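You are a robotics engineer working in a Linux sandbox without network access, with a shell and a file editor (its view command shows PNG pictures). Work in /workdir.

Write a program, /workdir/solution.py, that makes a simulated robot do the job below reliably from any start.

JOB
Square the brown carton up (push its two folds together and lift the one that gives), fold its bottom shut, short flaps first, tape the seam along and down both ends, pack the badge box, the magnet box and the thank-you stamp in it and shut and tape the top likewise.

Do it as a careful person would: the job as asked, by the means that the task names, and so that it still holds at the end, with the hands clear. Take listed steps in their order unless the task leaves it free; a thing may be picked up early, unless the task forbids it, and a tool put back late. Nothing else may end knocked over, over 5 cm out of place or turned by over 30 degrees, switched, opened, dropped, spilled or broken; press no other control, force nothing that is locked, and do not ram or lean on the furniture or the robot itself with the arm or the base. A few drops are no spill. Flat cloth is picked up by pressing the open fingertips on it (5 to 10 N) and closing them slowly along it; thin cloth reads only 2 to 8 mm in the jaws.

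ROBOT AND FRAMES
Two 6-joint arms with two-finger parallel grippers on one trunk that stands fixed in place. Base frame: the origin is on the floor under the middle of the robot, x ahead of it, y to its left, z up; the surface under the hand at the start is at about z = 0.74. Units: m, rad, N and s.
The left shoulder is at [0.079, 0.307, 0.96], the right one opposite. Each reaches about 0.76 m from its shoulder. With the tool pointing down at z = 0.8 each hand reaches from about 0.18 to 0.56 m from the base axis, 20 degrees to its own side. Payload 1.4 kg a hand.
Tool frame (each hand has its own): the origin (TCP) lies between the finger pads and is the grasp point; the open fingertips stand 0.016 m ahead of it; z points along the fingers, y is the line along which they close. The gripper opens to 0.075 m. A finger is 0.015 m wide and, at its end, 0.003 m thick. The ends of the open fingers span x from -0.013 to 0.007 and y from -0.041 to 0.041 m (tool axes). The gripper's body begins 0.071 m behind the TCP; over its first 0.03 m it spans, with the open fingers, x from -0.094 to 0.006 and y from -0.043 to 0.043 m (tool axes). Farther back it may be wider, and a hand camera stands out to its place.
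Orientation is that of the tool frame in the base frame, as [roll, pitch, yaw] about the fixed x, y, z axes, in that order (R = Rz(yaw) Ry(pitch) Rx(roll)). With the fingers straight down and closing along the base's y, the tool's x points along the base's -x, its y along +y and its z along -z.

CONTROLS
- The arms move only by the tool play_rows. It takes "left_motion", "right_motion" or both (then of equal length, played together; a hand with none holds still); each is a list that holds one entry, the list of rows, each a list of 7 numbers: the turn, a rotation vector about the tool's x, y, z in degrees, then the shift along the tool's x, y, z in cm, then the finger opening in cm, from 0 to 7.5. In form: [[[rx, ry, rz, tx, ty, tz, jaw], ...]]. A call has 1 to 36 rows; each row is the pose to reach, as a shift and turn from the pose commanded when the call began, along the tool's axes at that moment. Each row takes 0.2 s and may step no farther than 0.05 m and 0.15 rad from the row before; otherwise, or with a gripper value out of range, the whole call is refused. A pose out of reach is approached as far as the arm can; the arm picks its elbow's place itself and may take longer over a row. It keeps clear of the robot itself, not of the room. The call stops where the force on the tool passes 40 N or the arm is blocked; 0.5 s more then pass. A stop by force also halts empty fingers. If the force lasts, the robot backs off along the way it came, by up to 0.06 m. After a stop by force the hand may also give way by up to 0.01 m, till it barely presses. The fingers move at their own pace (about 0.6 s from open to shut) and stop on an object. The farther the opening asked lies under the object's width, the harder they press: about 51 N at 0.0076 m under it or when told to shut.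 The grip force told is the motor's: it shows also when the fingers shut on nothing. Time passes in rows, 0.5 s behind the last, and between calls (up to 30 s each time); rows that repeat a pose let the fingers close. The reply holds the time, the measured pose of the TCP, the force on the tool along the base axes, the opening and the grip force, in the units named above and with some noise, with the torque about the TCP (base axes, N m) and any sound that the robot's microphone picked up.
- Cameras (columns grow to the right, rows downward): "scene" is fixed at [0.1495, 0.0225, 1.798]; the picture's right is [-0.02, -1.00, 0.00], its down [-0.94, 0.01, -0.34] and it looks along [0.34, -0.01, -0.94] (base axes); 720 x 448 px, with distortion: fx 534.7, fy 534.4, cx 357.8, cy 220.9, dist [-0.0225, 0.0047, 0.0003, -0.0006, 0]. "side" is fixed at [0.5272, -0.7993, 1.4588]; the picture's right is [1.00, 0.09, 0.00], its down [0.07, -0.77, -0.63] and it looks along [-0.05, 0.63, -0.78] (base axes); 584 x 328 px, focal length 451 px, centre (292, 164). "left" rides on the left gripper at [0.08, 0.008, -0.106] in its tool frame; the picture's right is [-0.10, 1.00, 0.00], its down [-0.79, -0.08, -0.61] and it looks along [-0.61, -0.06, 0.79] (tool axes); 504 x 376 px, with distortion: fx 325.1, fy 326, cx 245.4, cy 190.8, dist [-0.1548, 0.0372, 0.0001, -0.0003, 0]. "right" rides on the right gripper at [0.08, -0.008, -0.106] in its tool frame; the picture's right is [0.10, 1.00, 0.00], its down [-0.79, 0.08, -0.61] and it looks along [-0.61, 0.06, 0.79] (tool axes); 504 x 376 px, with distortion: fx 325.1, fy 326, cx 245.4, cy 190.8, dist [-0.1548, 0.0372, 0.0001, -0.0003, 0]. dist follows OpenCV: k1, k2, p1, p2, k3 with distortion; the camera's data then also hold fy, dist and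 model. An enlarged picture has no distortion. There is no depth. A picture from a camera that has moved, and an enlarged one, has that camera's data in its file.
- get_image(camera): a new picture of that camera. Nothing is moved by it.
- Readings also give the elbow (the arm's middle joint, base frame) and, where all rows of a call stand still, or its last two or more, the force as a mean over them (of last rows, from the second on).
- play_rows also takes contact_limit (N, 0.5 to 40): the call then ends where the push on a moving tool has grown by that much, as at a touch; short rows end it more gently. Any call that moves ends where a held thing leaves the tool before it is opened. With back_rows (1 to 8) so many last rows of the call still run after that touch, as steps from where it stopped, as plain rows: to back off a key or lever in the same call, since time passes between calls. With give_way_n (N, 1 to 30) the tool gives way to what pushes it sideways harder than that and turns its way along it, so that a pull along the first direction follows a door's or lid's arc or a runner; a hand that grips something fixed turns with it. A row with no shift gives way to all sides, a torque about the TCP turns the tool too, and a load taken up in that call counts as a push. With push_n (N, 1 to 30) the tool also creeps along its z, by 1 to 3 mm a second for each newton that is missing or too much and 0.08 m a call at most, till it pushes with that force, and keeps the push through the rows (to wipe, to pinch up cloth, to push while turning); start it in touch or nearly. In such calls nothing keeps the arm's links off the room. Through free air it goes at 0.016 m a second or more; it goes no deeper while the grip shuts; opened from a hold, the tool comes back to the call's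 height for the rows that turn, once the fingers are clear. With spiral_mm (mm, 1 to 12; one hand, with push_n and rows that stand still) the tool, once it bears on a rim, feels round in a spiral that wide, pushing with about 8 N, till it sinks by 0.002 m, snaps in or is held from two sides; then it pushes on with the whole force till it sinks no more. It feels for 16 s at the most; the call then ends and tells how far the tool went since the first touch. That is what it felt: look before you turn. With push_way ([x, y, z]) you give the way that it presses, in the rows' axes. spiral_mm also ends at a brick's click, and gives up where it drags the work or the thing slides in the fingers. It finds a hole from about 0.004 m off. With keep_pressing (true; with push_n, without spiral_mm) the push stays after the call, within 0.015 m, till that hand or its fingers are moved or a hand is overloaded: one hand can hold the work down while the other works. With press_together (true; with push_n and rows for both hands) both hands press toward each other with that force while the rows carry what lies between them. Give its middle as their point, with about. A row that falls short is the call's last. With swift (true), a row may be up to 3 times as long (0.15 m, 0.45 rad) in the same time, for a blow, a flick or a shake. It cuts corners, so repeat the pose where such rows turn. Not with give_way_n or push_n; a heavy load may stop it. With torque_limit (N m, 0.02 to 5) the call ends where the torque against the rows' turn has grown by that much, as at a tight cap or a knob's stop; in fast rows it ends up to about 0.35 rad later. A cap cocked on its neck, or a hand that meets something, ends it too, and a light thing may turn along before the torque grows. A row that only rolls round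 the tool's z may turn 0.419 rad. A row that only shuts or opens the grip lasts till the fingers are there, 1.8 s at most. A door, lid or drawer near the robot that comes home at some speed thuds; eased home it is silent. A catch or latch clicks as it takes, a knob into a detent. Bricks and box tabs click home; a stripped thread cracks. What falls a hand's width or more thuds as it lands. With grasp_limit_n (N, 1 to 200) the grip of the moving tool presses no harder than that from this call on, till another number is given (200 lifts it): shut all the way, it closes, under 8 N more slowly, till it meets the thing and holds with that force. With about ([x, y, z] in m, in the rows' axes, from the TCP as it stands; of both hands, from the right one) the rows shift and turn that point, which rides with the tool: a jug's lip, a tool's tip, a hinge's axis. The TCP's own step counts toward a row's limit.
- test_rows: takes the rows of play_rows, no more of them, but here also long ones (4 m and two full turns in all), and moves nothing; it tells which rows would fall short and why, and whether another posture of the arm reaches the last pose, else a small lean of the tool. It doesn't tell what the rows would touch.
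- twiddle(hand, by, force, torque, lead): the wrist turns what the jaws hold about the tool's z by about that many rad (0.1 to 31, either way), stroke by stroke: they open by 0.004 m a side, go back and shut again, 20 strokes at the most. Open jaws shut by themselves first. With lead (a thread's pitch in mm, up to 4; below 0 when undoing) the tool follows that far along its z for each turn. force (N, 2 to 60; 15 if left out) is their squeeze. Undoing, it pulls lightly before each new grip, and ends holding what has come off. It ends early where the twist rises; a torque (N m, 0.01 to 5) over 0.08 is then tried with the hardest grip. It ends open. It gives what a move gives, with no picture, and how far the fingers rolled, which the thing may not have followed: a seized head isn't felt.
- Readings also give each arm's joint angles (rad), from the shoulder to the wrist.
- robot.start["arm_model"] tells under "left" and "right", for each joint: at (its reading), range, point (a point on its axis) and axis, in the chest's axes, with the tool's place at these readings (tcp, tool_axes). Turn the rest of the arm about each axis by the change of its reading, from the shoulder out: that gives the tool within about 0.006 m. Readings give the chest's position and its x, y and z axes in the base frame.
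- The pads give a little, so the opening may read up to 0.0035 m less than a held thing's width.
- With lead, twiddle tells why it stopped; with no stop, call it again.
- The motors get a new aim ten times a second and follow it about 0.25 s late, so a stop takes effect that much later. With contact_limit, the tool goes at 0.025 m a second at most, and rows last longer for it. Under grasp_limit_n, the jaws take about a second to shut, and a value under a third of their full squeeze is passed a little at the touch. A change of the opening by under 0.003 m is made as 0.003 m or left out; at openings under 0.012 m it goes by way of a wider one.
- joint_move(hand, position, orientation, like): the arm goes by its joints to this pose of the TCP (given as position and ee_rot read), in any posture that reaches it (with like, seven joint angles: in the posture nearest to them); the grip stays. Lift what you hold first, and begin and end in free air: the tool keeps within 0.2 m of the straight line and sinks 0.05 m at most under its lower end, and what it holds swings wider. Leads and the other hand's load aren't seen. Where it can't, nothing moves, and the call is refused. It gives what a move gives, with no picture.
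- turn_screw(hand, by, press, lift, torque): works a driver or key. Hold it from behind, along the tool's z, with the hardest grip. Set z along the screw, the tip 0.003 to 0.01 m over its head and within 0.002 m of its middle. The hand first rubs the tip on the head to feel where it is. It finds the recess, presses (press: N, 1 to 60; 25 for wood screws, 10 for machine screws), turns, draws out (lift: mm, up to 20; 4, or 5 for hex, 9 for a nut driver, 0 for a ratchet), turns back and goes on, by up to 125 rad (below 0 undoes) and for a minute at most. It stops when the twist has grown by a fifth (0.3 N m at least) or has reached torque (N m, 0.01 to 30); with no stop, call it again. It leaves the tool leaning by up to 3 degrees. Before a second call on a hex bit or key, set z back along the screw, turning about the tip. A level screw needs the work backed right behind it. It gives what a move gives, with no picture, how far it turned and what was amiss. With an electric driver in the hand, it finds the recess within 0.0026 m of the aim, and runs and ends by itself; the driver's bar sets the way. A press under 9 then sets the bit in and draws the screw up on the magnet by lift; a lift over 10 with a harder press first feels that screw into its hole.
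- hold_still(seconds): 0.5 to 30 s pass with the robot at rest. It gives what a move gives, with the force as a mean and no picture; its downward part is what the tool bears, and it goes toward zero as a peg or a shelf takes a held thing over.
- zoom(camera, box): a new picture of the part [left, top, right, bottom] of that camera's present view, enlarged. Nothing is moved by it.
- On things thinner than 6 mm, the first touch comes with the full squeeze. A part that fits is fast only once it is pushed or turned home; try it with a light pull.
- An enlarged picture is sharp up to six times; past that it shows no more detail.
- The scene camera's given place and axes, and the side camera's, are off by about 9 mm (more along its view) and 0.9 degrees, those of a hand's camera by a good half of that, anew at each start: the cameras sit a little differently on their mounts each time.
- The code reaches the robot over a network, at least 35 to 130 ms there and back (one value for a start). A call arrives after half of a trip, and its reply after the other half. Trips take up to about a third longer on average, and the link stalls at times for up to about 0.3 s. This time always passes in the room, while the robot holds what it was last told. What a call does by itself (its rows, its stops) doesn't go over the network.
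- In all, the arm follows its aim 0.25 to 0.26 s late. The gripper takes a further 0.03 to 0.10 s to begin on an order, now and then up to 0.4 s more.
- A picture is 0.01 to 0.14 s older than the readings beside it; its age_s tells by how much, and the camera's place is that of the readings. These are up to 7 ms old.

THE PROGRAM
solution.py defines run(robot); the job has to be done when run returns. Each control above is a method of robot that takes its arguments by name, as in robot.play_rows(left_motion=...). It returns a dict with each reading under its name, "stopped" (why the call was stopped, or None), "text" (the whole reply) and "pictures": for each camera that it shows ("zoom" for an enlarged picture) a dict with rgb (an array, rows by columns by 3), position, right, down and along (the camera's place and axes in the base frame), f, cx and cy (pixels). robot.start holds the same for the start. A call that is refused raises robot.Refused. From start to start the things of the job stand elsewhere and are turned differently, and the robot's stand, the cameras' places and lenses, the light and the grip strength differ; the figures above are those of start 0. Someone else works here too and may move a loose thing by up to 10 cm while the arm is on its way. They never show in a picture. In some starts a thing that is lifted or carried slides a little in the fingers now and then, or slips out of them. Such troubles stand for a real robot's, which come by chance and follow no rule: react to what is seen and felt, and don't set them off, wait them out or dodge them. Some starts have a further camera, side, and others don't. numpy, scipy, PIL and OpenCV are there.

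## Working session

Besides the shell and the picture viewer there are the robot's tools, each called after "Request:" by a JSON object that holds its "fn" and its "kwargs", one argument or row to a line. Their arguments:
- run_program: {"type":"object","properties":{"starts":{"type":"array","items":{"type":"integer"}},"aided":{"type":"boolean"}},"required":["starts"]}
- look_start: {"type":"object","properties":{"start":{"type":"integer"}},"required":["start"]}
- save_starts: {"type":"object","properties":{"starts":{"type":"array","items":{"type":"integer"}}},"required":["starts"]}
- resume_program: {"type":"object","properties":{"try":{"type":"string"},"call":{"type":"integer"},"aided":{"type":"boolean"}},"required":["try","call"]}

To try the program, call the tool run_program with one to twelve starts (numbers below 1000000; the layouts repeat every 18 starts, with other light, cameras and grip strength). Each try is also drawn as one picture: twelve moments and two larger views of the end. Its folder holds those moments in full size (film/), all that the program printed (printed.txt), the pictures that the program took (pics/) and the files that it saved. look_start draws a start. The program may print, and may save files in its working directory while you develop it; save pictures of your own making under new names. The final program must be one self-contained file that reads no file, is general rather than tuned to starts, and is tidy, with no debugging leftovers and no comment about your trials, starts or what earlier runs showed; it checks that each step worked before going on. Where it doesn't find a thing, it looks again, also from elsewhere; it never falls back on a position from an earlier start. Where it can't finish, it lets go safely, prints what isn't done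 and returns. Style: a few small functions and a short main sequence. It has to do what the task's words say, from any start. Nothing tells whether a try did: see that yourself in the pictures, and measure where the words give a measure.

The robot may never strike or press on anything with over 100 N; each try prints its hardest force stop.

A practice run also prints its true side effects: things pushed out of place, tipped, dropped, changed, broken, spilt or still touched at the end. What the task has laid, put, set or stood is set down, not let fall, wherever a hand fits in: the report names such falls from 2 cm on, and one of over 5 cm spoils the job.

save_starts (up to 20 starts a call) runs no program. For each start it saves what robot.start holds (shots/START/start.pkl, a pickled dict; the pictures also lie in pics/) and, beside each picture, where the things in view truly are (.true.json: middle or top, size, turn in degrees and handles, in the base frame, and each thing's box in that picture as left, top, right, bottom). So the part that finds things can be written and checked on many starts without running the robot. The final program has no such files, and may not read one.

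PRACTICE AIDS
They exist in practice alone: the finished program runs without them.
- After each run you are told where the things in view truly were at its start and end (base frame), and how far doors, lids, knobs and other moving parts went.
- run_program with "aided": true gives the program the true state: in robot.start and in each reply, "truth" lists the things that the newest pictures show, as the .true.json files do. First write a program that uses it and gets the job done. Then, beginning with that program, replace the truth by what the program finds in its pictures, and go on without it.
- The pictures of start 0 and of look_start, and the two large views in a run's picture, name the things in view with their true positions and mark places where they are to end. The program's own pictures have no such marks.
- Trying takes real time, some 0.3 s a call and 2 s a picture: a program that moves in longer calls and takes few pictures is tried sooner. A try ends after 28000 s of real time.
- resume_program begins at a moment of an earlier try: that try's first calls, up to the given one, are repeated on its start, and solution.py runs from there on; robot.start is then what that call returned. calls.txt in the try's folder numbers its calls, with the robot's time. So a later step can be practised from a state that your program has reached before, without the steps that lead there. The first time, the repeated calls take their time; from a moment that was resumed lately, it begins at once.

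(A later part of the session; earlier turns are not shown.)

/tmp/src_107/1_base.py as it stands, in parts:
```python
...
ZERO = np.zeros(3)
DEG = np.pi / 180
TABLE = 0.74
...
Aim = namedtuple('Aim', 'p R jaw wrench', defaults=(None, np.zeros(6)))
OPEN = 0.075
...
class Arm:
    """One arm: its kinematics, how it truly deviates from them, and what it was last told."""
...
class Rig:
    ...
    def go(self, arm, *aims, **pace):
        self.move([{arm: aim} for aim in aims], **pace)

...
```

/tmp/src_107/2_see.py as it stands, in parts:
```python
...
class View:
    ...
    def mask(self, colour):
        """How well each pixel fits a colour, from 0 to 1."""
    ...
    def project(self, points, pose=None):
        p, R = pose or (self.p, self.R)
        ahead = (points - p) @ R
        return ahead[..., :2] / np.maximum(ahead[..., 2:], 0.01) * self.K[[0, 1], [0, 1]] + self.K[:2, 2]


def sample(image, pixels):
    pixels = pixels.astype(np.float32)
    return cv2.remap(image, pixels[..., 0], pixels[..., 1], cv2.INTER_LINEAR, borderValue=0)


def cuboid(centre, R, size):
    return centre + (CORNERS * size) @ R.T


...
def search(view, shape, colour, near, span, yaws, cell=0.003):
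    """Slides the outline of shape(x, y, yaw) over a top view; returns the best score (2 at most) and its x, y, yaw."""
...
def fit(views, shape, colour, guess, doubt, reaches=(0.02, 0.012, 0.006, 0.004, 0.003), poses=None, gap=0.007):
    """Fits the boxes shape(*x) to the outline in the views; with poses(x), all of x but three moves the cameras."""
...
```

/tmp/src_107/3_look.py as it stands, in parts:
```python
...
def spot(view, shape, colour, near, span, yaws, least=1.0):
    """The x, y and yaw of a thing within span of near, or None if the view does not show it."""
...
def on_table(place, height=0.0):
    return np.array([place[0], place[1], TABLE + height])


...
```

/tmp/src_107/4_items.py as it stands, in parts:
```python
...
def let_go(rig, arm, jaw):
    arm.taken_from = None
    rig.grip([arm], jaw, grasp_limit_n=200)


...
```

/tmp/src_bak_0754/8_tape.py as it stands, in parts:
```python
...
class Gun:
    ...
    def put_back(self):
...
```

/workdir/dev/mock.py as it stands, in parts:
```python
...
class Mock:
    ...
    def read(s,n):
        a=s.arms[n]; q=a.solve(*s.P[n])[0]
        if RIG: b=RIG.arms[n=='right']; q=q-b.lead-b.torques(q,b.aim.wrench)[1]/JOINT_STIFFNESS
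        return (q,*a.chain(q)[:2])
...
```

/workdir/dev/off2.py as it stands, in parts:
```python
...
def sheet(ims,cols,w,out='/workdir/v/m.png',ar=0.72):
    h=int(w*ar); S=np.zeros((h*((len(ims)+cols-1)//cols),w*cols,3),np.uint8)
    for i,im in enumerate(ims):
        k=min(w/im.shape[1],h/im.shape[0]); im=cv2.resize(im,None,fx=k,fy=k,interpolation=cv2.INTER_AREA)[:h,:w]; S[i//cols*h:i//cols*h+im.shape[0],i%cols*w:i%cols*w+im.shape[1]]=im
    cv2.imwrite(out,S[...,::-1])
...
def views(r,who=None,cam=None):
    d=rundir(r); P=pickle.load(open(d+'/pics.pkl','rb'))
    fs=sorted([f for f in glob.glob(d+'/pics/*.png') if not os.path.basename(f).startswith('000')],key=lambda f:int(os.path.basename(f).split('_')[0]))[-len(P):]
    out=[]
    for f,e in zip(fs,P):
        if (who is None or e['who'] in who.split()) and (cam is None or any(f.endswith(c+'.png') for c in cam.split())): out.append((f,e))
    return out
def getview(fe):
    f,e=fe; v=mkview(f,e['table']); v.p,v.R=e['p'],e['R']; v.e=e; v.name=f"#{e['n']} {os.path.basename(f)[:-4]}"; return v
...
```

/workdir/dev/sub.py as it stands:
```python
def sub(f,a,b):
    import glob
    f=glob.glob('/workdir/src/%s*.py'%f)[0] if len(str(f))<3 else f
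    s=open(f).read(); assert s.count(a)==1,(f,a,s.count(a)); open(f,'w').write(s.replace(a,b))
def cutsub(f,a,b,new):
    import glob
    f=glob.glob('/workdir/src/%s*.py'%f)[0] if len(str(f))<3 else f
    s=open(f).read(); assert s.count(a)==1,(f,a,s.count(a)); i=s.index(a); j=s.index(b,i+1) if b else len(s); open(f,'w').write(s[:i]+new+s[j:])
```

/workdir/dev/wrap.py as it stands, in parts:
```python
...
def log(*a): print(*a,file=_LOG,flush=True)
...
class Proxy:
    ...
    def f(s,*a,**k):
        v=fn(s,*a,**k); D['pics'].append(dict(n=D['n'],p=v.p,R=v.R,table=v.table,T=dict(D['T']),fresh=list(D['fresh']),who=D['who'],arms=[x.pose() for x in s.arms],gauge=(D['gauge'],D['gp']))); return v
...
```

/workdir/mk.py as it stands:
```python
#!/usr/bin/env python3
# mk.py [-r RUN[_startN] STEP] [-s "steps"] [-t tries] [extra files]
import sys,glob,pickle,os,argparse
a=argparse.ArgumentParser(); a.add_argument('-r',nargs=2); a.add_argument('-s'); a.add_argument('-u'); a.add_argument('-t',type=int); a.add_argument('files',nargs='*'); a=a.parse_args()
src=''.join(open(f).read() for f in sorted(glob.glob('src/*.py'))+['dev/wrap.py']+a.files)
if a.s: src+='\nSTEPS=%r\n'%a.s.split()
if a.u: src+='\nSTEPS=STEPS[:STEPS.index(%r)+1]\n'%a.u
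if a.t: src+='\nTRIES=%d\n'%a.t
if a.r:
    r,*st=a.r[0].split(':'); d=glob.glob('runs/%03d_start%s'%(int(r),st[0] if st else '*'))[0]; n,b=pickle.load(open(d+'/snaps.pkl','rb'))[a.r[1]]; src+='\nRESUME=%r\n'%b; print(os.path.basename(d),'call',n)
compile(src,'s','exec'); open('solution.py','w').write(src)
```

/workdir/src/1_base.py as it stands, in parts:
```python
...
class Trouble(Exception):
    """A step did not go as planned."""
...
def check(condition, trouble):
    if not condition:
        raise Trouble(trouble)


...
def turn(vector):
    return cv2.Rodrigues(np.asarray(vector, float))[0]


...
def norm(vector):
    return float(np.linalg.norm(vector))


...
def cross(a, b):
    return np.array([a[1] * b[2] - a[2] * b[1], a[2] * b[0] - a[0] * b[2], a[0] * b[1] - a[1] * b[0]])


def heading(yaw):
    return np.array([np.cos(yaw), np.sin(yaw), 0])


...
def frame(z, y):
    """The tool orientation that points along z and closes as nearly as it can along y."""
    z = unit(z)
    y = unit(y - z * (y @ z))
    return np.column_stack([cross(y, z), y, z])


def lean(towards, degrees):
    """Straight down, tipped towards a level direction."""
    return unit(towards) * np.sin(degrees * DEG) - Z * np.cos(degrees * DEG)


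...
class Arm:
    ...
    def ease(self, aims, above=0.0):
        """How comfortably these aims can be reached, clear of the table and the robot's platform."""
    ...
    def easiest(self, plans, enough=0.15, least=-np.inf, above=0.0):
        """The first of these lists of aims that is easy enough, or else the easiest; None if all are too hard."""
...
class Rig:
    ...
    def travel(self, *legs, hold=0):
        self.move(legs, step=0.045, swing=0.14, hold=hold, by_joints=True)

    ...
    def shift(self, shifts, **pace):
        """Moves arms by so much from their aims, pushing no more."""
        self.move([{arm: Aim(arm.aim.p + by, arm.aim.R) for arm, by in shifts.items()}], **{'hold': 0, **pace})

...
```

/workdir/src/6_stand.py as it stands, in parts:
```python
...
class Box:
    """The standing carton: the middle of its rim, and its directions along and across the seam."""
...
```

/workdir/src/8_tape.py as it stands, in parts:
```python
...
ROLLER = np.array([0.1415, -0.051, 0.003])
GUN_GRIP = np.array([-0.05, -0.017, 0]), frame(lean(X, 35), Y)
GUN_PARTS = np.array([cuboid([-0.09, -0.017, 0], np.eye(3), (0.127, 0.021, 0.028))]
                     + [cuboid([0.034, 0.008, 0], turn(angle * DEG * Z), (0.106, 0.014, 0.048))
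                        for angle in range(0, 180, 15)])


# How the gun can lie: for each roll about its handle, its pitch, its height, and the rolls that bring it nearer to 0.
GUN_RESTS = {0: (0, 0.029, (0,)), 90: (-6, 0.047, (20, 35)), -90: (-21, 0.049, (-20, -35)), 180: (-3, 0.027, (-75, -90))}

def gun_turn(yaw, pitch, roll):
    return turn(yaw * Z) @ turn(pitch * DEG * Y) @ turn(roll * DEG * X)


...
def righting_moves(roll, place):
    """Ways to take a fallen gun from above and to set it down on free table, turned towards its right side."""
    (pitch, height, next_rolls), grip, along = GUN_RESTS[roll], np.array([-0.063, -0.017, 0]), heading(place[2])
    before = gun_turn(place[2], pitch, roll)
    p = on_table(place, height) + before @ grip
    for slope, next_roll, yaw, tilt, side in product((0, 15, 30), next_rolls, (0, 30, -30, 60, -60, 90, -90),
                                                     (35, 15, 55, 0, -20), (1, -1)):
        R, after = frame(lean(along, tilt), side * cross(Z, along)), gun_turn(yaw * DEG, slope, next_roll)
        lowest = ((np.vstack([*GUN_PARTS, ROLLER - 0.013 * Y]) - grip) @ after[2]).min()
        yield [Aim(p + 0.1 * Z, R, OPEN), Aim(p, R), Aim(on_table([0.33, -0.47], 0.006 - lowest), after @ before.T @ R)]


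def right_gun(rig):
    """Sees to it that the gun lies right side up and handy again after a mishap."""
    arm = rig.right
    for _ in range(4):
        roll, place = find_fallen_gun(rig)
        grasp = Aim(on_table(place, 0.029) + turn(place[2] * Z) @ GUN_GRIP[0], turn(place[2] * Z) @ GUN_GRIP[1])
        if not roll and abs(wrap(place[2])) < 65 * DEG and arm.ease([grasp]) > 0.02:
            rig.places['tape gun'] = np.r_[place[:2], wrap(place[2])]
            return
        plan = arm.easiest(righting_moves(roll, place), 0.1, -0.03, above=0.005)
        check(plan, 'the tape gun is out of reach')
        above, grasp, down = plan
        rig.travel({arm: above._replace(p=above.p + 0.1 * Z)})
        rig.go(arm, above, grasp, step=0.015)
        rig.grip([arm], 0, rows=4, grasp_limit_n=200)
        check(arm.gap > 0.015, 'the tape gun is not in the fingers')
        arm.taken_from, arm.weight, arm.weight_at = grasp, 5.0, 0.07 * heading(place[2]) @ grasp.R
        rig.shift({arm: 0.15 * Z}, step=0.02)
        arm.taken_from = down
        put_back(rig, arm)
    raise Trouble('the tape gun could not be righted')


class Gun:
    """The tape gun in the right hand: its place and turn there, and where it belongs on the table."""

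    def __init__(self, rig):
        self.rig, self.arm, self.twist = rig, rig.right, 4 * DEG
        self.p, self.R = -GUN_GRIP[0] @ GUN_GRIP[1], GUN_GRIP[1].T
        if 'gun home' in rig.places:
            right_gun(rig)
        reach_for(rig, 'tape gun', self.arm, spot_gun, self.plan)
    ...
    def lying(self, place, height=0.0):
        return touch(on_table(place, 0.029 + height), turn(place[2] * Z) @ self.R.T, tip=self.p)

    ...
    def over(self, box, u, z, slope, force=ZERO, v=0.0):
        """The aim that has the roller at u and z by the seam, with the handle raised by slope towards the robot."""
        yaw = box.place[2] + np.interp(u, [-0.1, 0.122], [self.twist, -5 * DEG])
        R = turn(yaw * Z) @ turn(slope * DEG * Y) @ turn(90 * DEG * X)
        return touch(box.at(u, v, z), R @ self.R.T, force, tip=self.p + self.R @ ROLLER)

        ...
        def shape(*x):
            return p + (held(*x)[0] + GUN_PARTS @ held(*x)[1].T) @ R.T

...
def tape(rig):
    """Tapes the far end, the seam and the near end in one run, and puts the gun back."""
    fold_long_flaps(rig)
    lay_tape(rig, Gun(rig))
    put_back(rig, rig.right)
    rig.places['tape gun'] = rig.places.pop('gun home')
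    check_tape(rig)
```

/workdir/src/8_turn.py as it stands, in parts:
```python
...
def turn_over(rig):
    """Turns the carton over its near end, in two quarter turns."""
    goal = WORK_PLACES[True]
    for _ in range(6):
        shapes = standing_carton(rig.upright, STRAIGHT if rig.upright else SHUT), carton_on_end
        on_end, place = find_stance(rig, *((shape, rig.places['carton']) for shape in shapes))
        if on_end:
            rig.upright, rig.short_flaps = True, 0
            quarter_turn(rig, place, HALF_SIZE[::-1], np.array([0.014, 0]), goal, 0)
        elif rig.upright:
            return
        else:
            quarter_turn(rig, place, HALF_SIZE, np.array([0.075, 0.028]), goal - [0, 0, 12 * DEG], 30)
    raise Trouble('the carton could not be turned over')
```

```bash
cd /workdir && cat > /tmp/a.py <<'E'
exec(open('/workdir/dev/off2.py').read())
arm=Arm('right',-1); grip=np.array([-0.063,-0.017,0])
for roll,nxt in((180,-90),(180,-75),(-90,-20),(-90,-35),(90,20),(90,35)):
    before=gun_turn(0,GUN_RESTS[roll][0],roll); print(roll,nxt)
    for spot_ in((0.33,-0.47),(0.3,-0.33),(0.4,-0.35)):
        row=[]
        for tilt,side in product((55,35,15,0,-20),(1,-1)):
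            R=frame(lean(X,tilt),side*Y); best=[]
            for slope,yaw in product((0,15,30),range(-120,121,30)):
                after=gun_turn(yaw*DEG,slope,nxt); low=((np.vstack([*GUN_PARTS,ROLLER-0.013*Y])-grip)@after[2]).min()
                e=arm.ease([Aim(on_table(spot_,0.006-low),after@before.T@R)],0.005); best.append((min(e,0.1)-slope*1e-4-abs(yaw)*1e-5,slope,yaw))
            e,s,y=max(best)
            if e>0: row.append(f'{tilt}{"+-"[side<0]}:s{s}y{y}'+('' if e>0.09 else f'({e:.2f})'))
        print('   ',spot_,*row)
E
python3 /tmp/a.py
```

```text
180 -90
    (0.33, -0.47) 55+:s15y0 55-:s15y-120 35+:s15y-30 35-:s30y-120 15+:s30y-60 15-:s30y-60
    (0.3, -0.33) 55+:s15y0 55-:s15y-120 35+:s15y0 35-:s0y0(0.08) 15+:s30y-30 0-:s0y-30(0.09) -20-:s0y-60(0.05)
    (0.4, -0.35) 55+:s15y0 55-:s15y0 35+:s15y0 35-:s15y-120 15+:s30y-30(0.07) 15-:s15y-30(0.07)
180 -75
    (0.33, -0.47) 55+:s30y0 55-:s30y-90 35+:s30y-30(0.03)
    (0.3, -0.33) 55+:s30y0 55-:s30y-120 35+:s30y0 35-:s30y-120(0.04)
    (0.4, -0.35) 55+:s30y0 55-:s30y0 35+:s30y0(0.04) 35-:s30y-120(0.07)
-90 -20
    (0.33, -0.47) 55+:s0y-30 55-:s15y-120 35+:s0y-30 35-:s30y-90(0.04) 15+:s0y-60 15-:s15y-90 0+:s0y-60 -20+:s0y-90(0.06) -20-:s0y120
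    (0.3, -0.33) 55+:s0y30 55-:s30y-120 35+:s15y0 35-:s0y0 15+:s15y-30 15-:s0y0 0+:s0y-30 -20+:s0y120(0.06) -20-:s0y-30(0.01)
    (0.4, -0.35) 55+:s0y0 55-:s15y-90 35+:s0y0 35-:s0y-120 15+:s0y-30 15-:s30y-60 0+:s0y-60 -20+:s0y-60(0.06)
-90 -35
    (0.33, -0.47) 55+:s0y0 55-:s0y-120 35+:s0y-30 35-:s0y-120 15+:s0y-30 15-:s30y-120 0+:s0y-60 0-:s0y120 -20+:s0y90 -20-:s0y120
    (0.3, -0.33) 55+:s0y30 55-:s0y30 35+:s0y30 35-:s0y30 15+:s0y0 15-:s0y30(0.09) 0+:s0y-30 0-:s0y120 -20+:s0y-60 -20-:s0y120
    (0.4, -0.35) 55+:s0y0 55-:s0y-90 35+:s0y0 35-:s0y-90 15+:s0y-30 15-:s0y-90 0+:s0y-30 0-:s0y-90 -20+:s0y-60 -20-:s0y-120
90 20
    (0.33, -0.47) 55+:s15y-30 55-:s15y30 35+:s0y-30 35-:s15y60 15+:s0y0 15-:s15y90 0+:s0y0 0-:s0y120 -20+:s15y30(0.04) -20-:s0y120
    (0.3, -0.33) 55+:s15y-60 55-:s15y-60 35+:s0y-30 35-:s30y90 15+:s0y0 15-:s0y-30 0+:s0y0 0-:s0y-30(0.04) -20+:s30y60 -20-:s0y0
    (0.4, -0.35) 55+:s15y0 55-:s15y60 35+:s0y0 35-:s15y90 15+:s0y0 15-:s15y120 0+:s0y0 0-:s0y120 -20+:s30y60(0.08) -20-:s15y60
90 35
    (0.33, -0.47) 55+:s0y-30 55-:s15y30 35+:s0y0 35-:s15y30 15+:s0y0 15-:s0y60 0+:s0y0 0-:s0y90 -20+:s0y0 -20-:s0y120
    (0.3, -0.33) 55+:s0y-60 55-:s15y-60 35+:s0y-30 35-:s15y-60 15+:s0y0 15-:s0y-60 0+:s0y0 0-:s0y-30(0.06) -20+:s0y0 -20-:s0y-120(0.07)
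    (0.4, -0.35) 55+:s0y0 55-:s15y30 35+:s0y0 35-:s15y60 15+:s0y0 15-:s0y60 0+:s0y0 0-:s0y60 -20+:s0y30 -20-:s0y90
```

```bash
cd /workdir && python3 - <<'E'
exec(open('dev/sub.py').read())
F='src/8_tape.py'
cutsub(F,"# How the gun can lie","def gun_turn",'''# How the gun can lie: for each roll about its handle, its pitch, its height, and the rolls to bring it to next.
GUN_RESTS = {0: (0, 0.029, [0]), 90: (-6, 0.047, [20, 35, 90]), -90: (-21, 0.049, [-20, -35, -90]),
             180: (-3, 0.027, [-90, 180])}


''')
sub(F,"for slope, next_roll, yaw, tilt, side in product((0, 15, 30), next_rolls, (0, 30,","for next_roll, slope, yaw, tilt, side in product(next_rolls, (0, 15, 30), (0, 30,")
sub(F,"righting_moves(roll, place), 0.1, -0.03","righting_moves(roll, place), 0.08, -0.03")
sub(F,'''    for _ in range(4):
        roll, place = find_fallen''','''    for _ in range(6):
        roll, place = find_fallen''')
E
cat > dev/rg.py <<'E'
def rg(rig):
    rig.places.setdefault('gun home',np.array([0.397,-0.39,14*DEG])); rig.places.pop('tape gun',None); tape(rig)
E
./mk.py -r 109:46 tape -s rg -t 2 dev/rg.py
```

```text
109_start46 call 203
```

Request:
{"fn": "resume_program", "kwargs": {
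  "try": "109_start46",
  "call": 222,
  "aided": true
}}

```text
start 46: the program ran to its end; ended at 460 s after 68 calls; force stops 0; side effects: none; picture: runs/110_start46/film.png
truly, at the start (base frame, m): brown carton middle [0.362, 0.053, 0.742], turned -65.0 degrees; badge box middle [0.246, 0.251, 0.755], turned 80.0 degrees; brown carton inside top [0.321, 0.034, 0.818], turned -65.0 degrees; magnet box middle [0.365, 0.293, 0.757], turned 99.0 degrees; thank-you stamp middle [0.577, 0.172, 0.752], turned -45.0 degrees; brown carton front bottom flap middle [0.281, 0.016, 0.742], turned to 0.0 degrees (shut 90.0, open 0.0); brown carton left bottom flap middle [0.27, 0.049, 0.748], turned to 0.0 degrees (shut 90.0, open 0.0); brown carton back bottom flap middle [0.345, -0.12, 0.751], turned to 0.0 degrees (shut 90.0, open 0.0); brown carton left wall middle [0.347, 0.085, 0.748], turned to 2.0 degrees (shut 90.0, open 0.0); brown carton back wall middle [0.425, -0.083, 0.751], turned to 178.0 degrees (shut 90.0, open 0.0); brown carton right bottom flap middle [0.363, -0.15, 0.744], turned to -0.0 degrees (shut 90.0, open 0.0); brown carton left top flap middle [0.424, 0.121, 0.748], turned to 0.0 degrees (shut 90.0, open 0.0); brown carton front top flap middle [0.442, 0.091, 0.742], turned to 0.0 degrees (shut 90.0, open 0.0); brown carton back top flap middle [0.506, -0.045, 0.751], turned to 0.0 degrees (shut 90.0, open 0.0); teal tape gun middle [0.409, -0.388, 0.769], turned 14.0 degrees
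truly, at the end (base frame, m): brown carton middle [0.35, 0.041, 0.866], turned -163.0 degrees; badge box middle [0.413, 0.326, 0.755], turned 0.0 degrees; brown carton inside top [0.373, -0.032, 0.911], turned -163.0 degrees; magnet box middle [0.307, 0.326, 0.757], turned 180.0 degrees; thank-you stamp middle [0.508, 0.327, 0.752], turned 0.0 degrees; teal tape gun middle [0.36, -0.399, 0.769], turned -100.0 degrees; brown carton back bottom flap middle [0.381, -0.082, 0.944], turned to 45.3 degrees (shut 90.0, open 0.0); brown carton back wall middle [0.389, -0.108, 0.866], turned to 92.6 degrees (shut 90.0, open 0.0); brown carton right bottom flap middle [0.299, -0.056, 0.907], turned to 98.6 degrees (shut 90.0, open 0.0); brown carton right wall middle [0.263, -0.066, 0.866], turned to 87.4 degrees (shut 90.0, open 0.0); brown carton front bottom flap middle [0.358, 0.015, 0.944], turned to 44.8 degrees (shut 90.0, open 0.0); brown carton back top flap middle [0.389, -0.107, 0.778], turned to 0.6 degrees (shut 90.0, open 0.0); brown carton right top flap middle [0.263, -0.066, 0.782], turned to -0.0 degrees (shut 90.0, open 0.0); brown carton left bottom flap middle [0.44, -0.01, 0.907], turned to 99.1 degrees (shut 90.0, open 0.0)
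truly, parts that move: brown carton front bottom flap turns from 90 (shut) to 0 (open) degrees: 0 at the start, -1.4 to 90.4 on the way, 44.8 at the end; brown carton left bottom flap turns from 90 (shut) to 0 (open) degrees: 0 at the start, 0 to 168.4 on the way, 99.1 at the end; brown carton back bottom flap turns from 90 (shut) to 0 (open) degrees: 0 at the start, -20.7 to 90.5 on the way, 45.3 at the end; brown carton left wall turns from 90 (shut) to 0 (open) degrees: 2 at the start, 2 to 135 on the way, 87.4 at the end; brown carton back wall turns from 90 (shut) to 0 (open) degrees: 178 at the start, 45 to 178 on the way, 92.6 at the end; brown carton right bottom flap turns from 90 (shut) to 0 (open) degrees: -0 at the start, -0 to 167.7 on the way, 98.6 at the end; brown carton left top flap turns from 90 (shut) to 0 (open) degrees: 0 at the start, 0 to 0 on the way, 0 at the end; brown carton front top flap turns from 90 (shut) to 0 (open) degrees: 0 at the start, -0.4 to 3.7 on the way, 1.2 at the end
rg: right hand out of reach, approached as far as the arm can
rg: stopped in row 6 (right hand): the held thing left the tool; the commanded pose is now the measured one
```

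```bash
cd /workdir && grep -v "views_around" runs/110_start46/log.txt | sed 's/C\[.*T[0-9/?-]*//; s/.name.: .teal tape gun.,//; s/.size.: [^]]*],//; s/.foot_top.*//' | cut -c1-230
```

```text
== rg #203 311s 
#204 pic scene find_box
  box [357 -36] [17 88 2 95 95 45 46] 0.86 0.96 true 
  flaps [95. 95. 46. 47.]
  fallen 180 [ 228.888 -437.289   84.124] {0: 1.27, 90: 1.06, -90: 1.02, 180: 1.63} { 'centre': [0.235, -0.44, 0.767],  'yaw': 85.0, 'tilt': 176, 
#215 354s right_gun |r[375 -330 974] e[169 172 26]112d F[2 0 0] g74 q[3 18 81 77 102 -9] dq[68 5 -15 -3 19 -41] sent[2 16 85 78 100 -6] 
#216 359s right_gun |r[220 -496 947] e[14 -2 -1]2d F[1 -3 0] g74 
#217 362s right_gun |r[222 -497 748] e[16 -3 0]1d F[0 0 1] g74 
#218 365s right_gun |r[221 -495 746] e[14 -1 -2]1d F[0 -2 2] g22 
#219 367s right_gun |r[224 -497 897] e[18 -3 -1]1d F[-1 0 -6] g22 
#220 372s put_back |r[309 -509 920] e[-34 -41 -89]94d F[0 -3 -2] g22 q[-61 -2 125 29 44 -33] dq[1 19 -22 32 34 64] sent[-63 -6 128 29 41 -35] 
#221 377s put_back |r[360 -466 1025] e[15 -2 7]3d F[1 -2 -3] g22 q[-60 -18 148 -19 9 -86] dq[2 3 1 -16 -1 10] sent[-62 -24 147 -10 6 -100] 
#222 379s put_back |r[359 -463 904] e[15 1 6]4d F[-1 -1 -2] g22 q[-60 16 162 -67 8 -86] dq[2 7 0 -19 -1 10] sent[-63 9 163 -55 6 -100] 
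#223 381s put_back |r[356 -455 867] e[11 9 -3]4d F[-1 -1 -3] g22 q[-60 28 163 -76 8 -87] dq[3 7 0 -15 -2 10] sent[-63 21 164 -67 6 -100] 
#224 382s put_back |r[357 -458 865] e[12 6 -3]3d F[-5 -1 5] g22 q[-60 29 163 -77 9 -84] dq[3 7 -1 -16 -1 12] sent[-63 23 165 -62 9 -97] 
#225 384s let_go |r[358 -457 864] e[13 7 -4]3d F[-2 -1 1] g50 q[-60 29 163 -77 9 -85] dq[3 7 0 -16 0 11] sent[-63 23 165 -62 9 -97] 
#226 385s put_back |r[361 -463 953] e[16 1 5]2d F[1 1 -1] g50 q[-60 -3 159 -44 10 -84] dq[3 5 1 -17 0 11] sent[-62 -9 157 -26 9 -95] 
#227 389s rest 
  fallen -90 [ 433.381 -586.451  116.776] {0: 1.04, 90: 1.8, -90: 1.84, 180: 1.12} { 'centre': [0.423, -0.543, 0.827],  'yaw': -66.0, 'tilt': 90, 
#238 409s right_gun |r[574 -394 972] e[106 255 4]55d F[0 -1 -1] g75 q[-6 57 17 80 104 1] dq[35 -3 4 -5 7 -23] sent[-41 60 16 84 97 25]  right hand out of reach, approached as far as the arm can:row 17 (row 17: joint 4 at its end (
#239 410s right_gun |r[578 -395 981] e[3 -1 8]2d F[0 0 0] g75 
  TROUBLE rg right hand out of reach, approached as far as the arm can
#240 411s let_go |r[583 -396 965] e[8 -1 -8]1d F[-10 0 -5] g75 
#241 412s let_go |r[575 -395 949] e[1 -1 -23]2d F[-18 2 -9] g75 q[-6 55 27 74 104 1] dq[0 -2 10 -6 0 0] sent[-6 57 17 80 104 1] 
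#242 413s withdraw |r[572 -397 935] e[-2 -2 -14]2d F[5 0 1] g75 
#243 415s withdraw |r[576 -390 955] e[8 -1 -32]1d F[-12 0 -7] g75 q[-5 54 26 74 104 2] dq[0 -3 13 -11 0 0] sent[-5 57 16 85 105 2] 
#244 416s withdraw |r[575 -390 952] e[6 0 -35]0d F[-14 1 -8] g75 q[-5 54 27 74 105 2] dq[0 -3 14 -11 0 0] sent[-5 57 16 85 105 2] 
#245 417s back_off |r[575 -390 952] e[6 0 -35]0d F[-14 0 -8] g75 q[-5 54 27 74 105 2] dq[0 -3 14 -11 0 0] sent[-5 57 16 85 105 2] 
#246 418s back_off 
#247 pic scene find_box
  box [358 -36] [17 88 2 95 95 45 46] 0.86 0.95 true 
  flaps [95. 95. 46. 46.]
  fallen 90 [ 431.429 -582.406  116.564] {0: 0.96, 90: 1.78, -90: 1.78, 180: 1.12} { 'centre': [0.423, -0.543, 0.827],  'yaw': -66.0, 'tilt': 90, 
#258 440s right_gun |r[458 -650 947] e[-3 -7 -2]2d F[-3 0 0] g75 q[-41 57 21 76 98 24] dq[-1 -4 9 -7 0 -1] sent[-40 61 16 82 97 25] 
#259 443s right_gun |r[461 -645 757] e[0 -4 8]1d F[-1 -2 7] g75 
#260 445s right_gun |r[461 -644 756] e[0 -2 8]1d F[0 -2 8] g52 
#261 447s right_gun |r[471 -650 913] e[9 -8 14]4d F[-4 4 -5] g51 
#262 450s put_back |r[384 -511 937] e[56 -36 9]17d F[0 0 0] g0 q[-31 22 81 67 109 75] dq[-4 12 -18 -1 -7 -21] sent[-26 8 99 69 116 97]  stopped:stopped in row 6 (right hand): the held thing left the tool; the commanded pose is now
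#263 450s put_back |r[384 -511 937] e[56 -36 9]17d F[0 0 -1] g0 q[-31 22 81 67 109 75] dq[-4 12 -18 -1 -7 -21] sent[-26 8 99 69 116 97] 
#264 451s put_back |r[385 -510 938] e[0 1 1]0d F[-1 1 -1] g0 
  TROUBLE rg stopped in row 6 (right hand): the held thing left the tool; the commanded pose is now the measured one
#265 452s let_go |r[385 -510 938] e[1 1 1]1d F[0 -1 -2] g0 
#266 454s let_go |r[386 -511 940] e[2 1 3]1d F[1 0 0] g10 
#267 455s withdraw |r[386 -511 940] e[0 -1 0]0d F[1 0 -1] g10 
#268 456s withdraw |r[386 -503 977] e[-2 1 -1]0d F[-4 1 -1] g10 
#269 458s withdraw |r[386 -503 982] e[-2 1 -1]0d F[-3 1 -2] g10 
#270 459s back_off |r[386 -503 982] e[-1 1 -1]0d F[-3 2 -2] g10 
#271 460s back_off 
== FAILED rg
```

```bash
cd /workdir && cat > /tmp/a.py <<'E'
exec(open('/workdir/dev/off2.py').read())
ims=[]
for r in('110:46',):
    V=[getview(x) for x in views(r,'views_around')[7:14]]
    g=V[-1].e['T']['teal tape gun']; print(g)
    for v in V:
        q=v.project(np.array(g['centre'])); h=int(v.K[0,0]*0.22/norm(np.array(g['centre'])-v.p))
        if not(0<q[0]<v.rgb.shape[1] and 0<q[1]<v.rgb.shape[0]): continue
        M=np.float32([[200/h,0,200-q[0]*200/h],[0,200/h,200-q[1]*200/h]])
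        ims.append(cv2.warpAffine(v.rgb,M,(400,400)))
print(len(ims)); sheet(ims[:6],6,250,ar=1)
E
python3 /tmp/a.py
```

```text
{'name': 'teal tape gun', 'centre': [0.423, -0.543, 0.827], 'size': [0.307, 0.125, 0.058], 'yaw': -66.0, 'tilt': 90, 'foot_top_z': [0.671, 0.983], 'handles': [[0.403, -0.498, 0.908]]}
5
```

View /workdir/v/m.png

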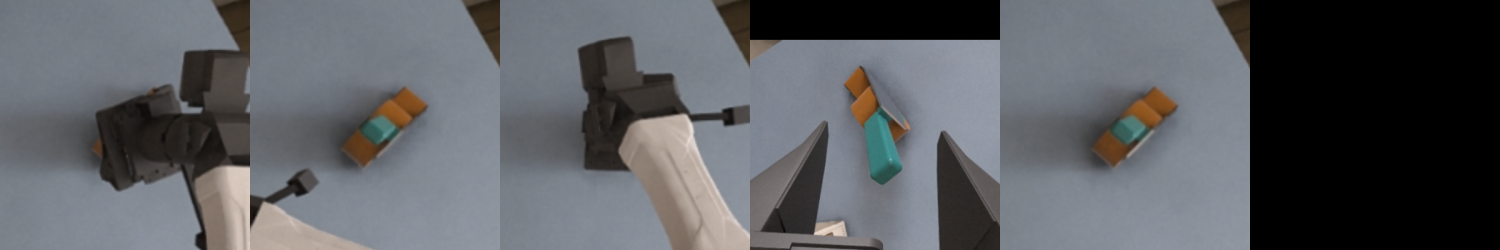

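```bash
cd /workdir && python3 - <<'E'
exec(open('dev/sub.py').read())
F='src/8_tape.py'
cutsub(F,"# How the gun can lie","class Gun:",'''# The ways in which the gun can lie, and the rolls about its handle that lead on to its right side.
Rest = namedtuple('Rest', 'roll pitch height next_rolls')
RIGHT_SIDE_UP = Rest(0, 0, 0.029, [0])
RESTS = (RIGHT_SIDE_UP, Rest(90, -6, 0.047, [20, 35, 90]), Rest(180, -3, 0.027, [-90, 180]),
         Rest(-90, -21, 0.049, [-20, -35, -90]), Rest(-90, 48, 0.087, [-20, -35, -90]))


def gun_turn(yaw, pitch, roll):
    return turn(yaw * Z) @ turn(pitch * DEG * Y) @ turn(roll * DEG * X)


def lying_gun(x, y, yaw, rest=RIGHT_SIDE_UP, parts=GUN_PARTS):
    return [x, y, TABLE + rest.height] + parts @ gun_turn(yaw, rest.pitch, rest.roll).T


def spot_gun(view, near=np.array([0.42, -0.5]), span=0.3):
    return spot(view, lying_gun, 'brown or teal', near, span, np.arange(-90, 91, 6) * DEG)


def find_fallen_gun(rig):
    """The way in which the gun lies, and its x, y and yaw."""
    handle, fits = np.linspace([[-0.145, -0.027, 0], [-0.145, -0.007, 0]], [[-0.05, -0.027, 0], [-0.05, -0.007, 0]]), []
    for view, rest, yaws in product(views_around(rig, rig.right), RESTS, np.arange(-180, 180, 6).reshape(2, -1) * DEG):
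        shape = partial(lying_gun, rest=rest, parts=np.concatenate([GUN_PARTS, GUN_NOSE]) if rest.roll % 180 else GUN_PARTS)
        score, place = search(view, shape, 'brown or teal', np.array([0.4, -0.48]), 0.27, yaws)
        found = fit([view], shape, 'brown or teal', place, [0.01, 0.01, 0.15], (0.012, 0.008, 0.005, 0.003), gap=0.005)
        teal = sample(view.mask('teal'), view.project(lying_gun(*found.x, rest, handle))).mean()
        fits.append((score + found.seen + teal, rest, found.x))
    rig.rest()
    score, rest, place = max(fits, key=lambda found: found[0])
    note('fallen', rest[:2], place * [1000, 1000, 1 / DEG], [round(max(f[0] for f in fits if f[1] is r), 2) for r in RESTS], D['T'].get('teal tape gun'))  #dev
    check(score > 1.6, 'the tape gun is nowhere to be seen')
    return rest, place


def righting_moves(rest, place):
    """Ways to take a fallen gun from above and to set it down on free table, turned towards its right side."""
    grip, along, before = np.array([-0.063, -0.017, 0]), heading(place[2]), gun_turn(place[2], rest.pitch, rest.roll)
    p = lying_gun(*place, rest, grip)
    for roll, pitch, yaw, tilt, side in product(rest.next_rolls, (0, 15, 30), (0, 30, -30, 60, -60, 90, -90),
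                                                (38, 15, 0), (1, -1)):
        R, after = frame(lean(along, tilt - rest.pitch), side * cross(Z, along)), gun_turn(yaw * DEG, pitch, roll)
        lowest = ((np.concatenate([GUN_PARTS, GUN_NOSE]) - grip) @ after[2]).min()
        yield [Aim(p + 0.1 * Z, R, OPEN), Aim(p, R), Aim(on_table([0.33, -0.47], 0.006 - lowest), after @ before.T @ R)]


def right_gun(rig):
    """Sees to it that the gun lies right side up and handy again after a mishap."""
    arm = rig.right
    for _ in range(6):
        rest, place = find_fallen_gun(rig)
        grasp = Aim(lying_gun(*place, rest, GUN_GRIP[0]), turn(place[2] * Z) @ GUN_GRIP[1])
        if rest is RIGHT_SIDE_UP and abs(place[2]) < 65 * DEG and arm.ease([grasp]) > 0.02:
            rig.places['tape gun'] = place
            return
        plan = arm.easiest(righting_moves(rest, place), 0.08, -0.03, above=0.005)
        check(plan, 'the tape gun is out of reach')
        above, grasp, down = plan
        rig.travel({arm: above})
        rig.go(arm, grasp, step=0.015)
        rig.grip([arm], 0, rows=4, grasp_limit_n=200)
        check(0.015 < arm.gap < 0.035, 'the tape gun is not in the fingers')
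        arm.taken_from, arm.weight, arm.weight_at = down, 5.0, (lying_gun(*place, rest, ZERO) - grasp.p) @ grasp.R
        rig.go(arm, above._replace(jaw=0), step=0.02, hold=0)
        put_back(rig, arm)
    raise Trouble('the tape gun could not be righted')


''')
sub(F,'''                        for angle in range(0, 180, 15)])
''','''                        for angle in range(0, 180, 15)])
GUN_NOSE = cuboid(ROLLER, np.eye(3), (0.026, 0.026, 0.05))[None]
''')
E
cat > /tmp/a.py <<'E'
exec(open('/workdir/dev/off2.py').read())
D={'T':{}}
def note(k,*a): print(' ',*a[:3])
class R_: 
    right=None
    def rest(s): pass
for r,sl in(('109:46',slice(-7,None)),('094:17',slice(-7,None)),('110:46',slice(0,7)),('110:46',slice(7,14)),('109:36',slice(1,2)),('109:40',slice(1,2)),('109:41',slice(1,2))):
    V=[getview(x) for x in views(r,'views_around')[sl]]
    g=V[-1].e['T'].get('teal tape gun'); print(r,g and (g['centre'],g['yaw'],g['tilt']))
    views_around=lambda *a:V; t=time.time()
    try: find_fallen_gun(R_())
    except Trouble as e: print(e)
    print('  ',round(time.time()-t,1))
E
python3 /tmp/a.py
```

```text
109:46 ([0.22, -0.444, 0.767], 83.0, 176)
  (180, -3) [ 213.174 -441.134   81.926] [np.float32(1.81), np.float32(1.61), np.float32(2.39), np.float32(1.54), np.float32(1.34)]
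   6.9
094:17 ([0.247, -0.371, 0.789], 39.0, 90)
  (-90, -21) [ 236.845 -373.876   38.782] [np.float32(1.87), np.float32(1.93), np.float32(1.77), np.float32(1.96), np.float32(1.72)]
   6.6
110:46 ([0.235, -0.44, 0.767], 85.0, 176)
  (180, -3) [ 228.888 -437.289   84.124] [np.float32(1.89), np.float32(1.62), np.float32(2.51), np.float32(1.53), np.float32(1.51)]
   6.8
110:46 ([0.423, -0.543, 0.827], -66.0, 90)
  (-90, 48) [ 411.385 -537.469  -67.821] [np.float32(1.04), np.float32(2.0), np.float32(1.14), np.float32(1.82), np.float32(3.06)]
   6.8
109:36 ([0.487, -0.532, 0.769], -9.0, 0)
  (0, 0) [ 491.254 -530.129   -7.364] [np.float32(2.92), np.float32(2.16), np.float32(1.53), np.float32(2.34), np.float32(1.93)]
   1.0
109:40 ([0.397, -0.436, 0.769], 2.0, 0)
  (0, 0) [ 383.371 -433.219    2.732] [np.float32(3.19), np.float32(2.19), np.float32(2.3), np.float32(2.42), np.float32(1.7)]
   1.0
109:41 ([0.556, -0.662, 0.769], 19.0, 0)
  (90, -6) [ 555.866 -646.245   41.149] [np.float32(1.45), np.float32(1.84), np.float32(1.42), np.float32(1.74), np.float32(1.8)]
   0.9
```

```bash
cd /workdir && sed -i 's/\[round(max(f\[0\] for f in fits if f\[1\] is r), 2) for r in RESTS\]/np.array([max(f[0] for f in fits if f[1] is r) for r in RESTS]).round(2)/' src/8_tape.py && cat > dev/rg.py <<'E'
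def rg(rig):
    rig.places.setdefault('gun home',np.array([0.397,-0.39,14*DEG])); rig.places.pop('tape gun',None); right_gun(rig)
DROPS=[]
def drop(rig):
    gun=Gun(rig); arm=rig.right; k=DROPS.pop(0)
    box=Box([0.41,-0.3,k[0]*DEG],k[1])
    rig.travel({arm:gun.over(box,0,0,k[2]) if k[2] else gun.lying([0.38,-0.45,k[0]*DEG],k[1]-0.74)},hold=1)
    arm.weight=0.0; let_go(rig,arm,OPEN); rig.shift({arm:0.05*Z}); rig.rest()
E
cat > dev/g.sh <<'E'
grep -v "views_around" $1/log.txt | grep "${2:-fallen\|TROUBLE\|^==\|stopped\|thud}" | sed 's/C\[.*T[0-9/?-]*//; s/.name.: .teal tape gun.,//; s/.size.: [^]]*],//; s/.foot_top.*//' | cut -c1-200
E
chmod +x dev/g.sh; echo "DROPS[:]=[(17,0.8,48),(0,0.93,55),(-30,0.8,30),(17,0.86,70)]" > /tmp/d.py; ./mk.py -r 109:46 tape -s "rg drop1 rg1 drop2 rg2 drop3 rg3 drop4 rg4" -t 2 dev/rg.py /tmp/d.py
```

```text
109_start46 call 203
```

Request:
{"fn": "resume_program", "kwargs": {
  "try": "109_start46",
  "call": 222,
  "aided": true
}}

```text
start 46: the program ran to its end; ended at 439 s after 53 calls; force stops 0; side effects: none; picture: runs/111_start46/film.png
truly, at the start (base frame, m): brown carton middle [0.362, 0.053, 0.742], turned -65.0 degrees; badge box middle [0.246, 0.251, 0.755], turned 80.0 degrees; brown carton inside top [0.321, 0.034, 0.818], turned -65.0 degrees; magnet box middle [0.365, 0.293, 0.757], turned 99.0 degrees; thank-you stamp middle [0.577, 0.172, 0.752], turned -45.0 degrees; brown carton front bottom flap middle [0.281, 0.016, 0.742], turned to 0.0 degrees (shut 90.0, open 0.0); brown carton left bottom flap middle [0.27, 0.049, 0.748], turned to 0.0 degrees (shut 90.0, open 0.0); brown carton back bottom flap middle [0.345, -0.12, 0.751], turned to 0.0 degrees (shut 90.0,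 open 0.0); brown carton left wall middle [0.347, 0.085, 0.748], turned to 2.0 degrees (shut 90.0, open 0.0); brown carton back wall middle [0.425, -0.083, 0.751], turned to 178.0 degrees (shut 90.0, open 0.0); brown carton right bottom flap middle [0.363, -0.15, 0.744], turned to -0.0 degrees (shut 90.0, open 0.0); brown carton left top flap middle [0.424, 0.121, 0.748], turned to 0.0 degrees (shut 90.0, open 0.0); brown carton front top flap middle [0.442, 0.091, 0.742], turned to 0.0 degrees (shut 90.0, open 0.0); brown carton back top flap middle [0.506, -0.045, 0.751], turned to 0.0 degrees (shut 90.0, open 0.0); teal tape gun middle [0.409, -0.388, 0.769], turned 14.0 degrees
truly, at the end (base frame, m): brown carton middle [0.35, 0.041, 0.866], turned -163.0 degrees; badge box middle [0.413, 0.326, 0.755], turned 0.0 degrees; brown carton inside top [0.373, -0.032, 0.911], turned -163.0 degrees; magnet box middle [0.307, 0.326, 0.757], turned 180.0 degrees; thank-you stamp middle [0.508, 0.327, 0.752], turned 0.0 degrees; teal tape gun middle [0.395, -0.548, 0.827], turned -74.0 degrees; brown carton back bottom flap middle [0.381, -0.082, 0.944], turned to 45.3 degrees (shut 90.0, open 0.0); brown carton back wall middle [0.389, -0.108, 0.866], turned to 92.6 degrees (shut 90.0, open 0.0); brown carton right bottom flap middle [0.299, -0.056, 0.907], turned to 98.6 degrees (shut 90.0, open 0.0); brown carton right wall middle [0.263, -0.066, 0.866], turned to 87.4 degrees (shut 90.0, open 0.0); brown carton front bottom flap middle [0.358, 0.015, 0.944], turned to 44.8 degrees (shut 90.0, open 0.0); brown carton back top flap middle [0.389, -0.107, 0.778], turned to 0.6 degrees (shut 90.0, open 0.0); brown carton right top flap middle [0.263, -0.066, 0.782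], turned to -0.0 degrees (shut 90.0, open 0.0); brown carton left bottom flap middle [0.44, -0.01, 0.907], turned to 99.1 degrees (shut 90.0, open 0.0)
truly, parts that move: brown carton front bottom flap turns from 90 (shut) to 0 (open) degrees: 0 at the start, 0 to 44.8 on the way, 44.8 at the end; brown carton left bottom flap turns from 90 (shut) to 0 (open) degrees: 0 at the start, 0 to 99.1 on the way, 99.1 at the end; brown carton back bottom flap turns from 90 (shut) to 0 (open) degrees: 0 at the start, 0 to 45.3 on the way, 45.3 at the end; brown carton left wall turns from 90 (shut) to 0 (open) degrees: 2 at the start, 2 to 87.4 on the way, 87.4 at the end; brown carton back wall turns from 90 (shut) to 0 (open) degrees: 178 at the start, 92.6 to 178 on the way, 92.6 at the end; brown carton right bottom flap turns from 90 (shut) to 0 (open) degrees: -0 at the start, -0 to 98.6 on the way, 98.6 at the end; brown carton left top flap turns from 90 (shut) to 0 (open) degrees: 0 at the start, 0 to 0 on the way, 0 at the end; brown carton front top flap turns from 90 (shut) to 0 (open) degrees: 0 at the start, 0 to 1.2 on the way, 1.2 at the end
rg: the tape gun is out of reach
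rg: the tape gun is out of reach
```

```bash
cd /workdir && dev/g.sh runs/111_start46
```

```text
== rg #203 311s 
  fallen (180, -3) [ 228.278 -437.38    84.189] [1.9  1.61 2.5  1.54 1.49] { 'centre': [0.231, -0.441, 0.767],  'yaw': 85.0, 'tilt': 176, 
  fallen (-90, 48) [ 385.061 -542.075  -73.554] [1.05 2.03 2.   2.08 2.89] { 'centre': [0.395, -0.548, 0.827],  'yaw': -74.0, 'tilt': 90, 
  TROUBLE rg the tape gun is out of reach
  fallen (-90, 48) [ 385.031 -542.266  -73.558] [0.98 2.   1.54 1.7  2.86] { 'centre': [0.395, -0.548, 0.827],  'yaw': -74.0, 'tilt': 90, 
  TROUBLE rg the tape gun is out of reach
== FAILED rg
```

```bash
cd /workdir && python3 - <<'E'
exec(open('dev/sub.py').read())
F='src/8_tape.py'
cutsub(F,"    grip, along, before = np.array([-0.063","def right_gun",'''    along, before = heading(place[2]), gun_turn(place[2], rest.pitch, rest.roll)
    for roll, pitch, yaw, tilt, side in product(rest.next_rolls, (0, 15, 30), (0, 30, -30, 60, -60, 90, -90),
                                                (38, 15, 0, 70), (1, -1)):
        grip = np.array([-0.063 if tilt < 45 else -0.105, -0.017, 0])
        p, R = lying_gun(*place, rest, grip), frame(lean(along, tilt - rest.pitch), side * cross(Z, along))
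        after = gun_turn(yaw * DEG, pitch, roll)
        lowest = ((np.concatenate([GUN_PARTS, GUN_NOSE]) - grip) @ after[2]).min()
        yield [Aim(p + 0.1 * Z, R, OPEN), Aim(p, R), Aim(on_table([0.31, -0.47], 0.006 - lowest), after @ before.T @ R)]


''')
E
cat > /tmp/a.py <<'E'
exec(open('/workdir/dev/off2.py').read())
arm=Arm('right',-1); rng=np.random.default_rng(0)
for rest in RESTS[1:]:
    out=[]; t=time.time()
    cases=[(0.22,-0.444,83*DEG),(0.247,-0.371,39*DEG),(0.385,-0.542,-73*DEG)]+[(rng.uniform(0.27,0.5),rng.uniform(-0.6,-0.3),rng.uniform(-2,2)) for _ in range(10)]
    for pl in cases:
        plans=list(righting_moves(rest,np.array(pl))); p=arm.easiest(plans,0.08,-0.03,above=0.005)
        if p is None: out.append('NONE'+str(np.round(pl,2))); continue
        i=[k for k,q in enumerate(plans) if q is p][0]; c=list(product(rest.next_rolls,(0,15,30),(0,30,-30,60,-60,90,-90),(38,15,0,70),(1,-1)))[i]
        out.append(f'{c}{arm.ease(p,0.005):.2f}'.replace(' ',''))
    print(rest[:2],*out,round(time.time()-t))
E
python3 /tmp/a.py; ./mk.py -r 109:46 tape -s "rg drop1 rg1 drop2 rg2 drop3 rg3 drop4 rg4" -t 2 dev/rg.py /tmp/d.py
```

```text
(90, -6) (20,0,-60,15,-1)0.10 (20,0,90,0,-1)-0.00 (20,0,0,15,1)0.11 (20,0,0,15,1)0.11 (20,0,-60,15,-1)0.10 (20,0,0,15,1)0.11 (20,0,0,0,1)0.12 (20,0,0,0,1)0.10 NONE[ 0.31 -0.34  0.17] (20,0,0,15,1)0.11 (20,0,0,15,1)0.11 (20,0,90,0,-1)0.05 (20,0,0,15,1)0.11 2
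(180, -3) (-90,30,-60,15,-1)0.15 NONE[ 0.25 -0.37  0.68] (-90,15,-30,38,1)0.12 (-90,15,-30,38,1)0.12 (-90,15,-30,38,1)0.12 (-90,30,-60,15,-1)0.15 (-90,15,-30,38,1)0.12 (-90,15,-30,38,1)0.12 (-90,15,-30,38,1)0.12 (-90,15,-60,15,1)0.09 (-90,15,-60,15,1)0.09 (-90,15,-30,38,1)0.12 (-90,15,-30,38,1)0.12 2
(-90, -21) (-20,30,-90,0,-1)0.12 NONE[ 0.25 -0.37  0.68] (-20,0,-30,15,1)0.26 (-20,0,-30,15,1)0.26 (-20,0,-30,15,1)0.26 NONE[ 0.32 -0.32 -0.54] (-20,30,-90,0,-1)0.12 (-20,0,-90,0,1)0.04 (-20,0,-30,0,-1)-0.01 (-20,0,-30,15,1)0.25 (-20,0,-30,15,1)0.09 (-20,0,-30,15,1)0.26 NONE[ 0.48 -0.57  0.92] 4
(-90, 48) (-20,0,-30,15,1)0.21 (-20,0,0,38,1)0.12 (-20,15,30,70,1)0.21 (-20,0,0,38,1)0.13 (-20,0,0,38,1)0.13 (-20,0,0,38,1)0.13 (-20,15,30,70,1)0.21 (-20,15,30,70,1)0.21 (-20,30,-60,38,-1)0.14 (-20,0,0,38,1)0.11 (-20,0,0,38,1)0.13 (-20,0,-30,15,1)0.16 (-20,0,0,38,1)0.13 1
109_start46 call 203
```

Request:
{"fn": "resume_program", "kwargs": {
  "try": "109_start46",
  "call": 222,
  "aided": true
}}

```text
start 46: the program ran to its end; ended at 406 s after 42 calls; force stops 0; side effects: none; picture: runs/112_start46/film.png
truly, at the start (base frame, m): brown carton middle [0.362, 0.053, 0.742], turned -65.0 degrees; badge box middle [0.246, 0.251, 0.755], turned 80.0 degrees; brown carton inside top [0.321, 0.034, 0.818], turned -65.0 degrees; magnet box middle [0.365, 0.293, 0.757], turned 99.0 degrees; thank-you stamp middle [0.577, 0.172, 0.752], turned -45.0 degrees; brown carton front bottom flap middle [0.281, 0.016, 0.742], turned to 0.0 degrees (shut 90.0, open 0.0); brown carton left bottom flap middle [0.27, 0.049, 0.748], turned to 0.0 degrees (shut 90.0, open 0.0); brown carton back bottom flap middle [0.345, -0.12, 0.751], turned to 0.0 degrees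 (shut 90.0, open 0.0); brown carton left wall middle [0.347, 0.085, 0.748], turned to 2.0 degrees (shut 90.0, open 0.0); brown carton back wall middle [0.425, -0.083, 0.751], turned to 178.0 degrees (shut 90.0, open 0.0); brown carton right bottom flap middle [0.363, -0.15, 0.744], turned to -0.0 degrees (shut 90.0, open 0.0); brown carton left top flap middle [0.424, 0.121, 0.748], turned to 0.0 degrees (shut 90.0, open 0.0); brown carton front top flap middle [0.442, 0.091, 0.742], turned to 0.0 degrees (shut 90.0, open 0.0); brown carton back top flap middle [0.506, -0.045, 0.751], turned to 0.0 degrees (shut 90.0, open 0.0); teal tape gun middle [0.409, -0.388, 0.769], turned 14.0 degrees
truly, at the end (base frame, m): brown carton middle [0.347, 0.055, 0.866], turned -164.0 degrees; badge box middle [0.413, 0.326, 0.755], turned 0.0 degrees; brown carton inside top [0.368, -0.019, 0.911], turned -164.0 degrees; magnet box middle [0.307, 0.326, 0.757], turned 180.0 degrees; thank-you stamp middle [0.508, 0.327, 0.752], turned 0.0 degrees; brown carton back bottom flap middle [0.376, -0.068, 0.944], turned to 45.2 degrees (shut 90.0, open 0.0); teal tape gun middle [0.393, -0.266, 0.767], turned 61.0 degrees; brown carton back wall middle [0.383, -0.094, 0.866], turned to 92.6 degrees (shut 90.0, open 0.0); brown carton right bottom flap middle [0.294, -0.041, 0.908], turned to 98.6 degrees (shut 90.0, open 0.0); brown carton right wall middle [0.258, -0.05, 0.866], turned to 87.4 degrees (shut 90.0, open 0.0); brown carton front bottom flap middle [0.355, 0.029, 0.944], turned to 44.7 degrees (shut 90.0, open 0.0); brown carton back top flap middle [0.383, -0.094, 0.778], turned to 0.4 degrees (shut 90.0, open 0.0); brown carton right top flap middle [0.258, -0.05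, 0.782], turned to -0.0 degrees (shut 90.0, open 0.0); brown carton left bottom flap middle [0.436, 0.002, 0.907], turned to 99.0 degrees (shut 90.0, open 0.0); brown carton front top flap middle [0.348, 0.054, 0.778], turned to 1.3 degrees (shut 90.0, open 0.0)
truly, parts that move: brown carton front bottom flap turns from 90 (shut) to 0 (open) degrees: 0 at the start, 0 to 44.8 on the way, 44.7 at the end; brown carton left bottom flap turns from 90 (shut) to 0 (open) degrees: 0 at the start, 0 to 99.1 on the way, 99 at the end; brown carton back bottom flap turns from 90 (shut) to 0 (open) degrees: 0 at the start, 0 to 45.3 on the way, 45.2 at the end; brown carton left wall turns from 90 (shut) to 0 (open) degrees: 2 at the start, 2 to 87.4 on the way, 87.4 at the end; brown carton back wall turns from 90 (shut) to 0 (open) degrees: 178 at the start, 92.6 to 178 on the way, 92.6 at the end; brown carton right bottom flap turns from 90 (shut) to 0 (open) degrees: -0 at the start, -0 to 98.6 on the way, 98.6 at the end; brown carton left top flap turns from 90 (shut) to 0 (open) degrees: 0 at the start, 0 to 0 on the way, 0 at the end; brown carton front top flap turns from 90 (shut) to 0 (open) degrees: 0 at the start, 0 to 1.3 on the way, 1.3 at the end
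rg: stopped in row 6 (right hand): the arm was blocked (forearm on something outside); the commanded pose is now the measured one
rg: stopped in row 19 (right hand): the held thing left the tool; the commanded pose is now the measured one
```

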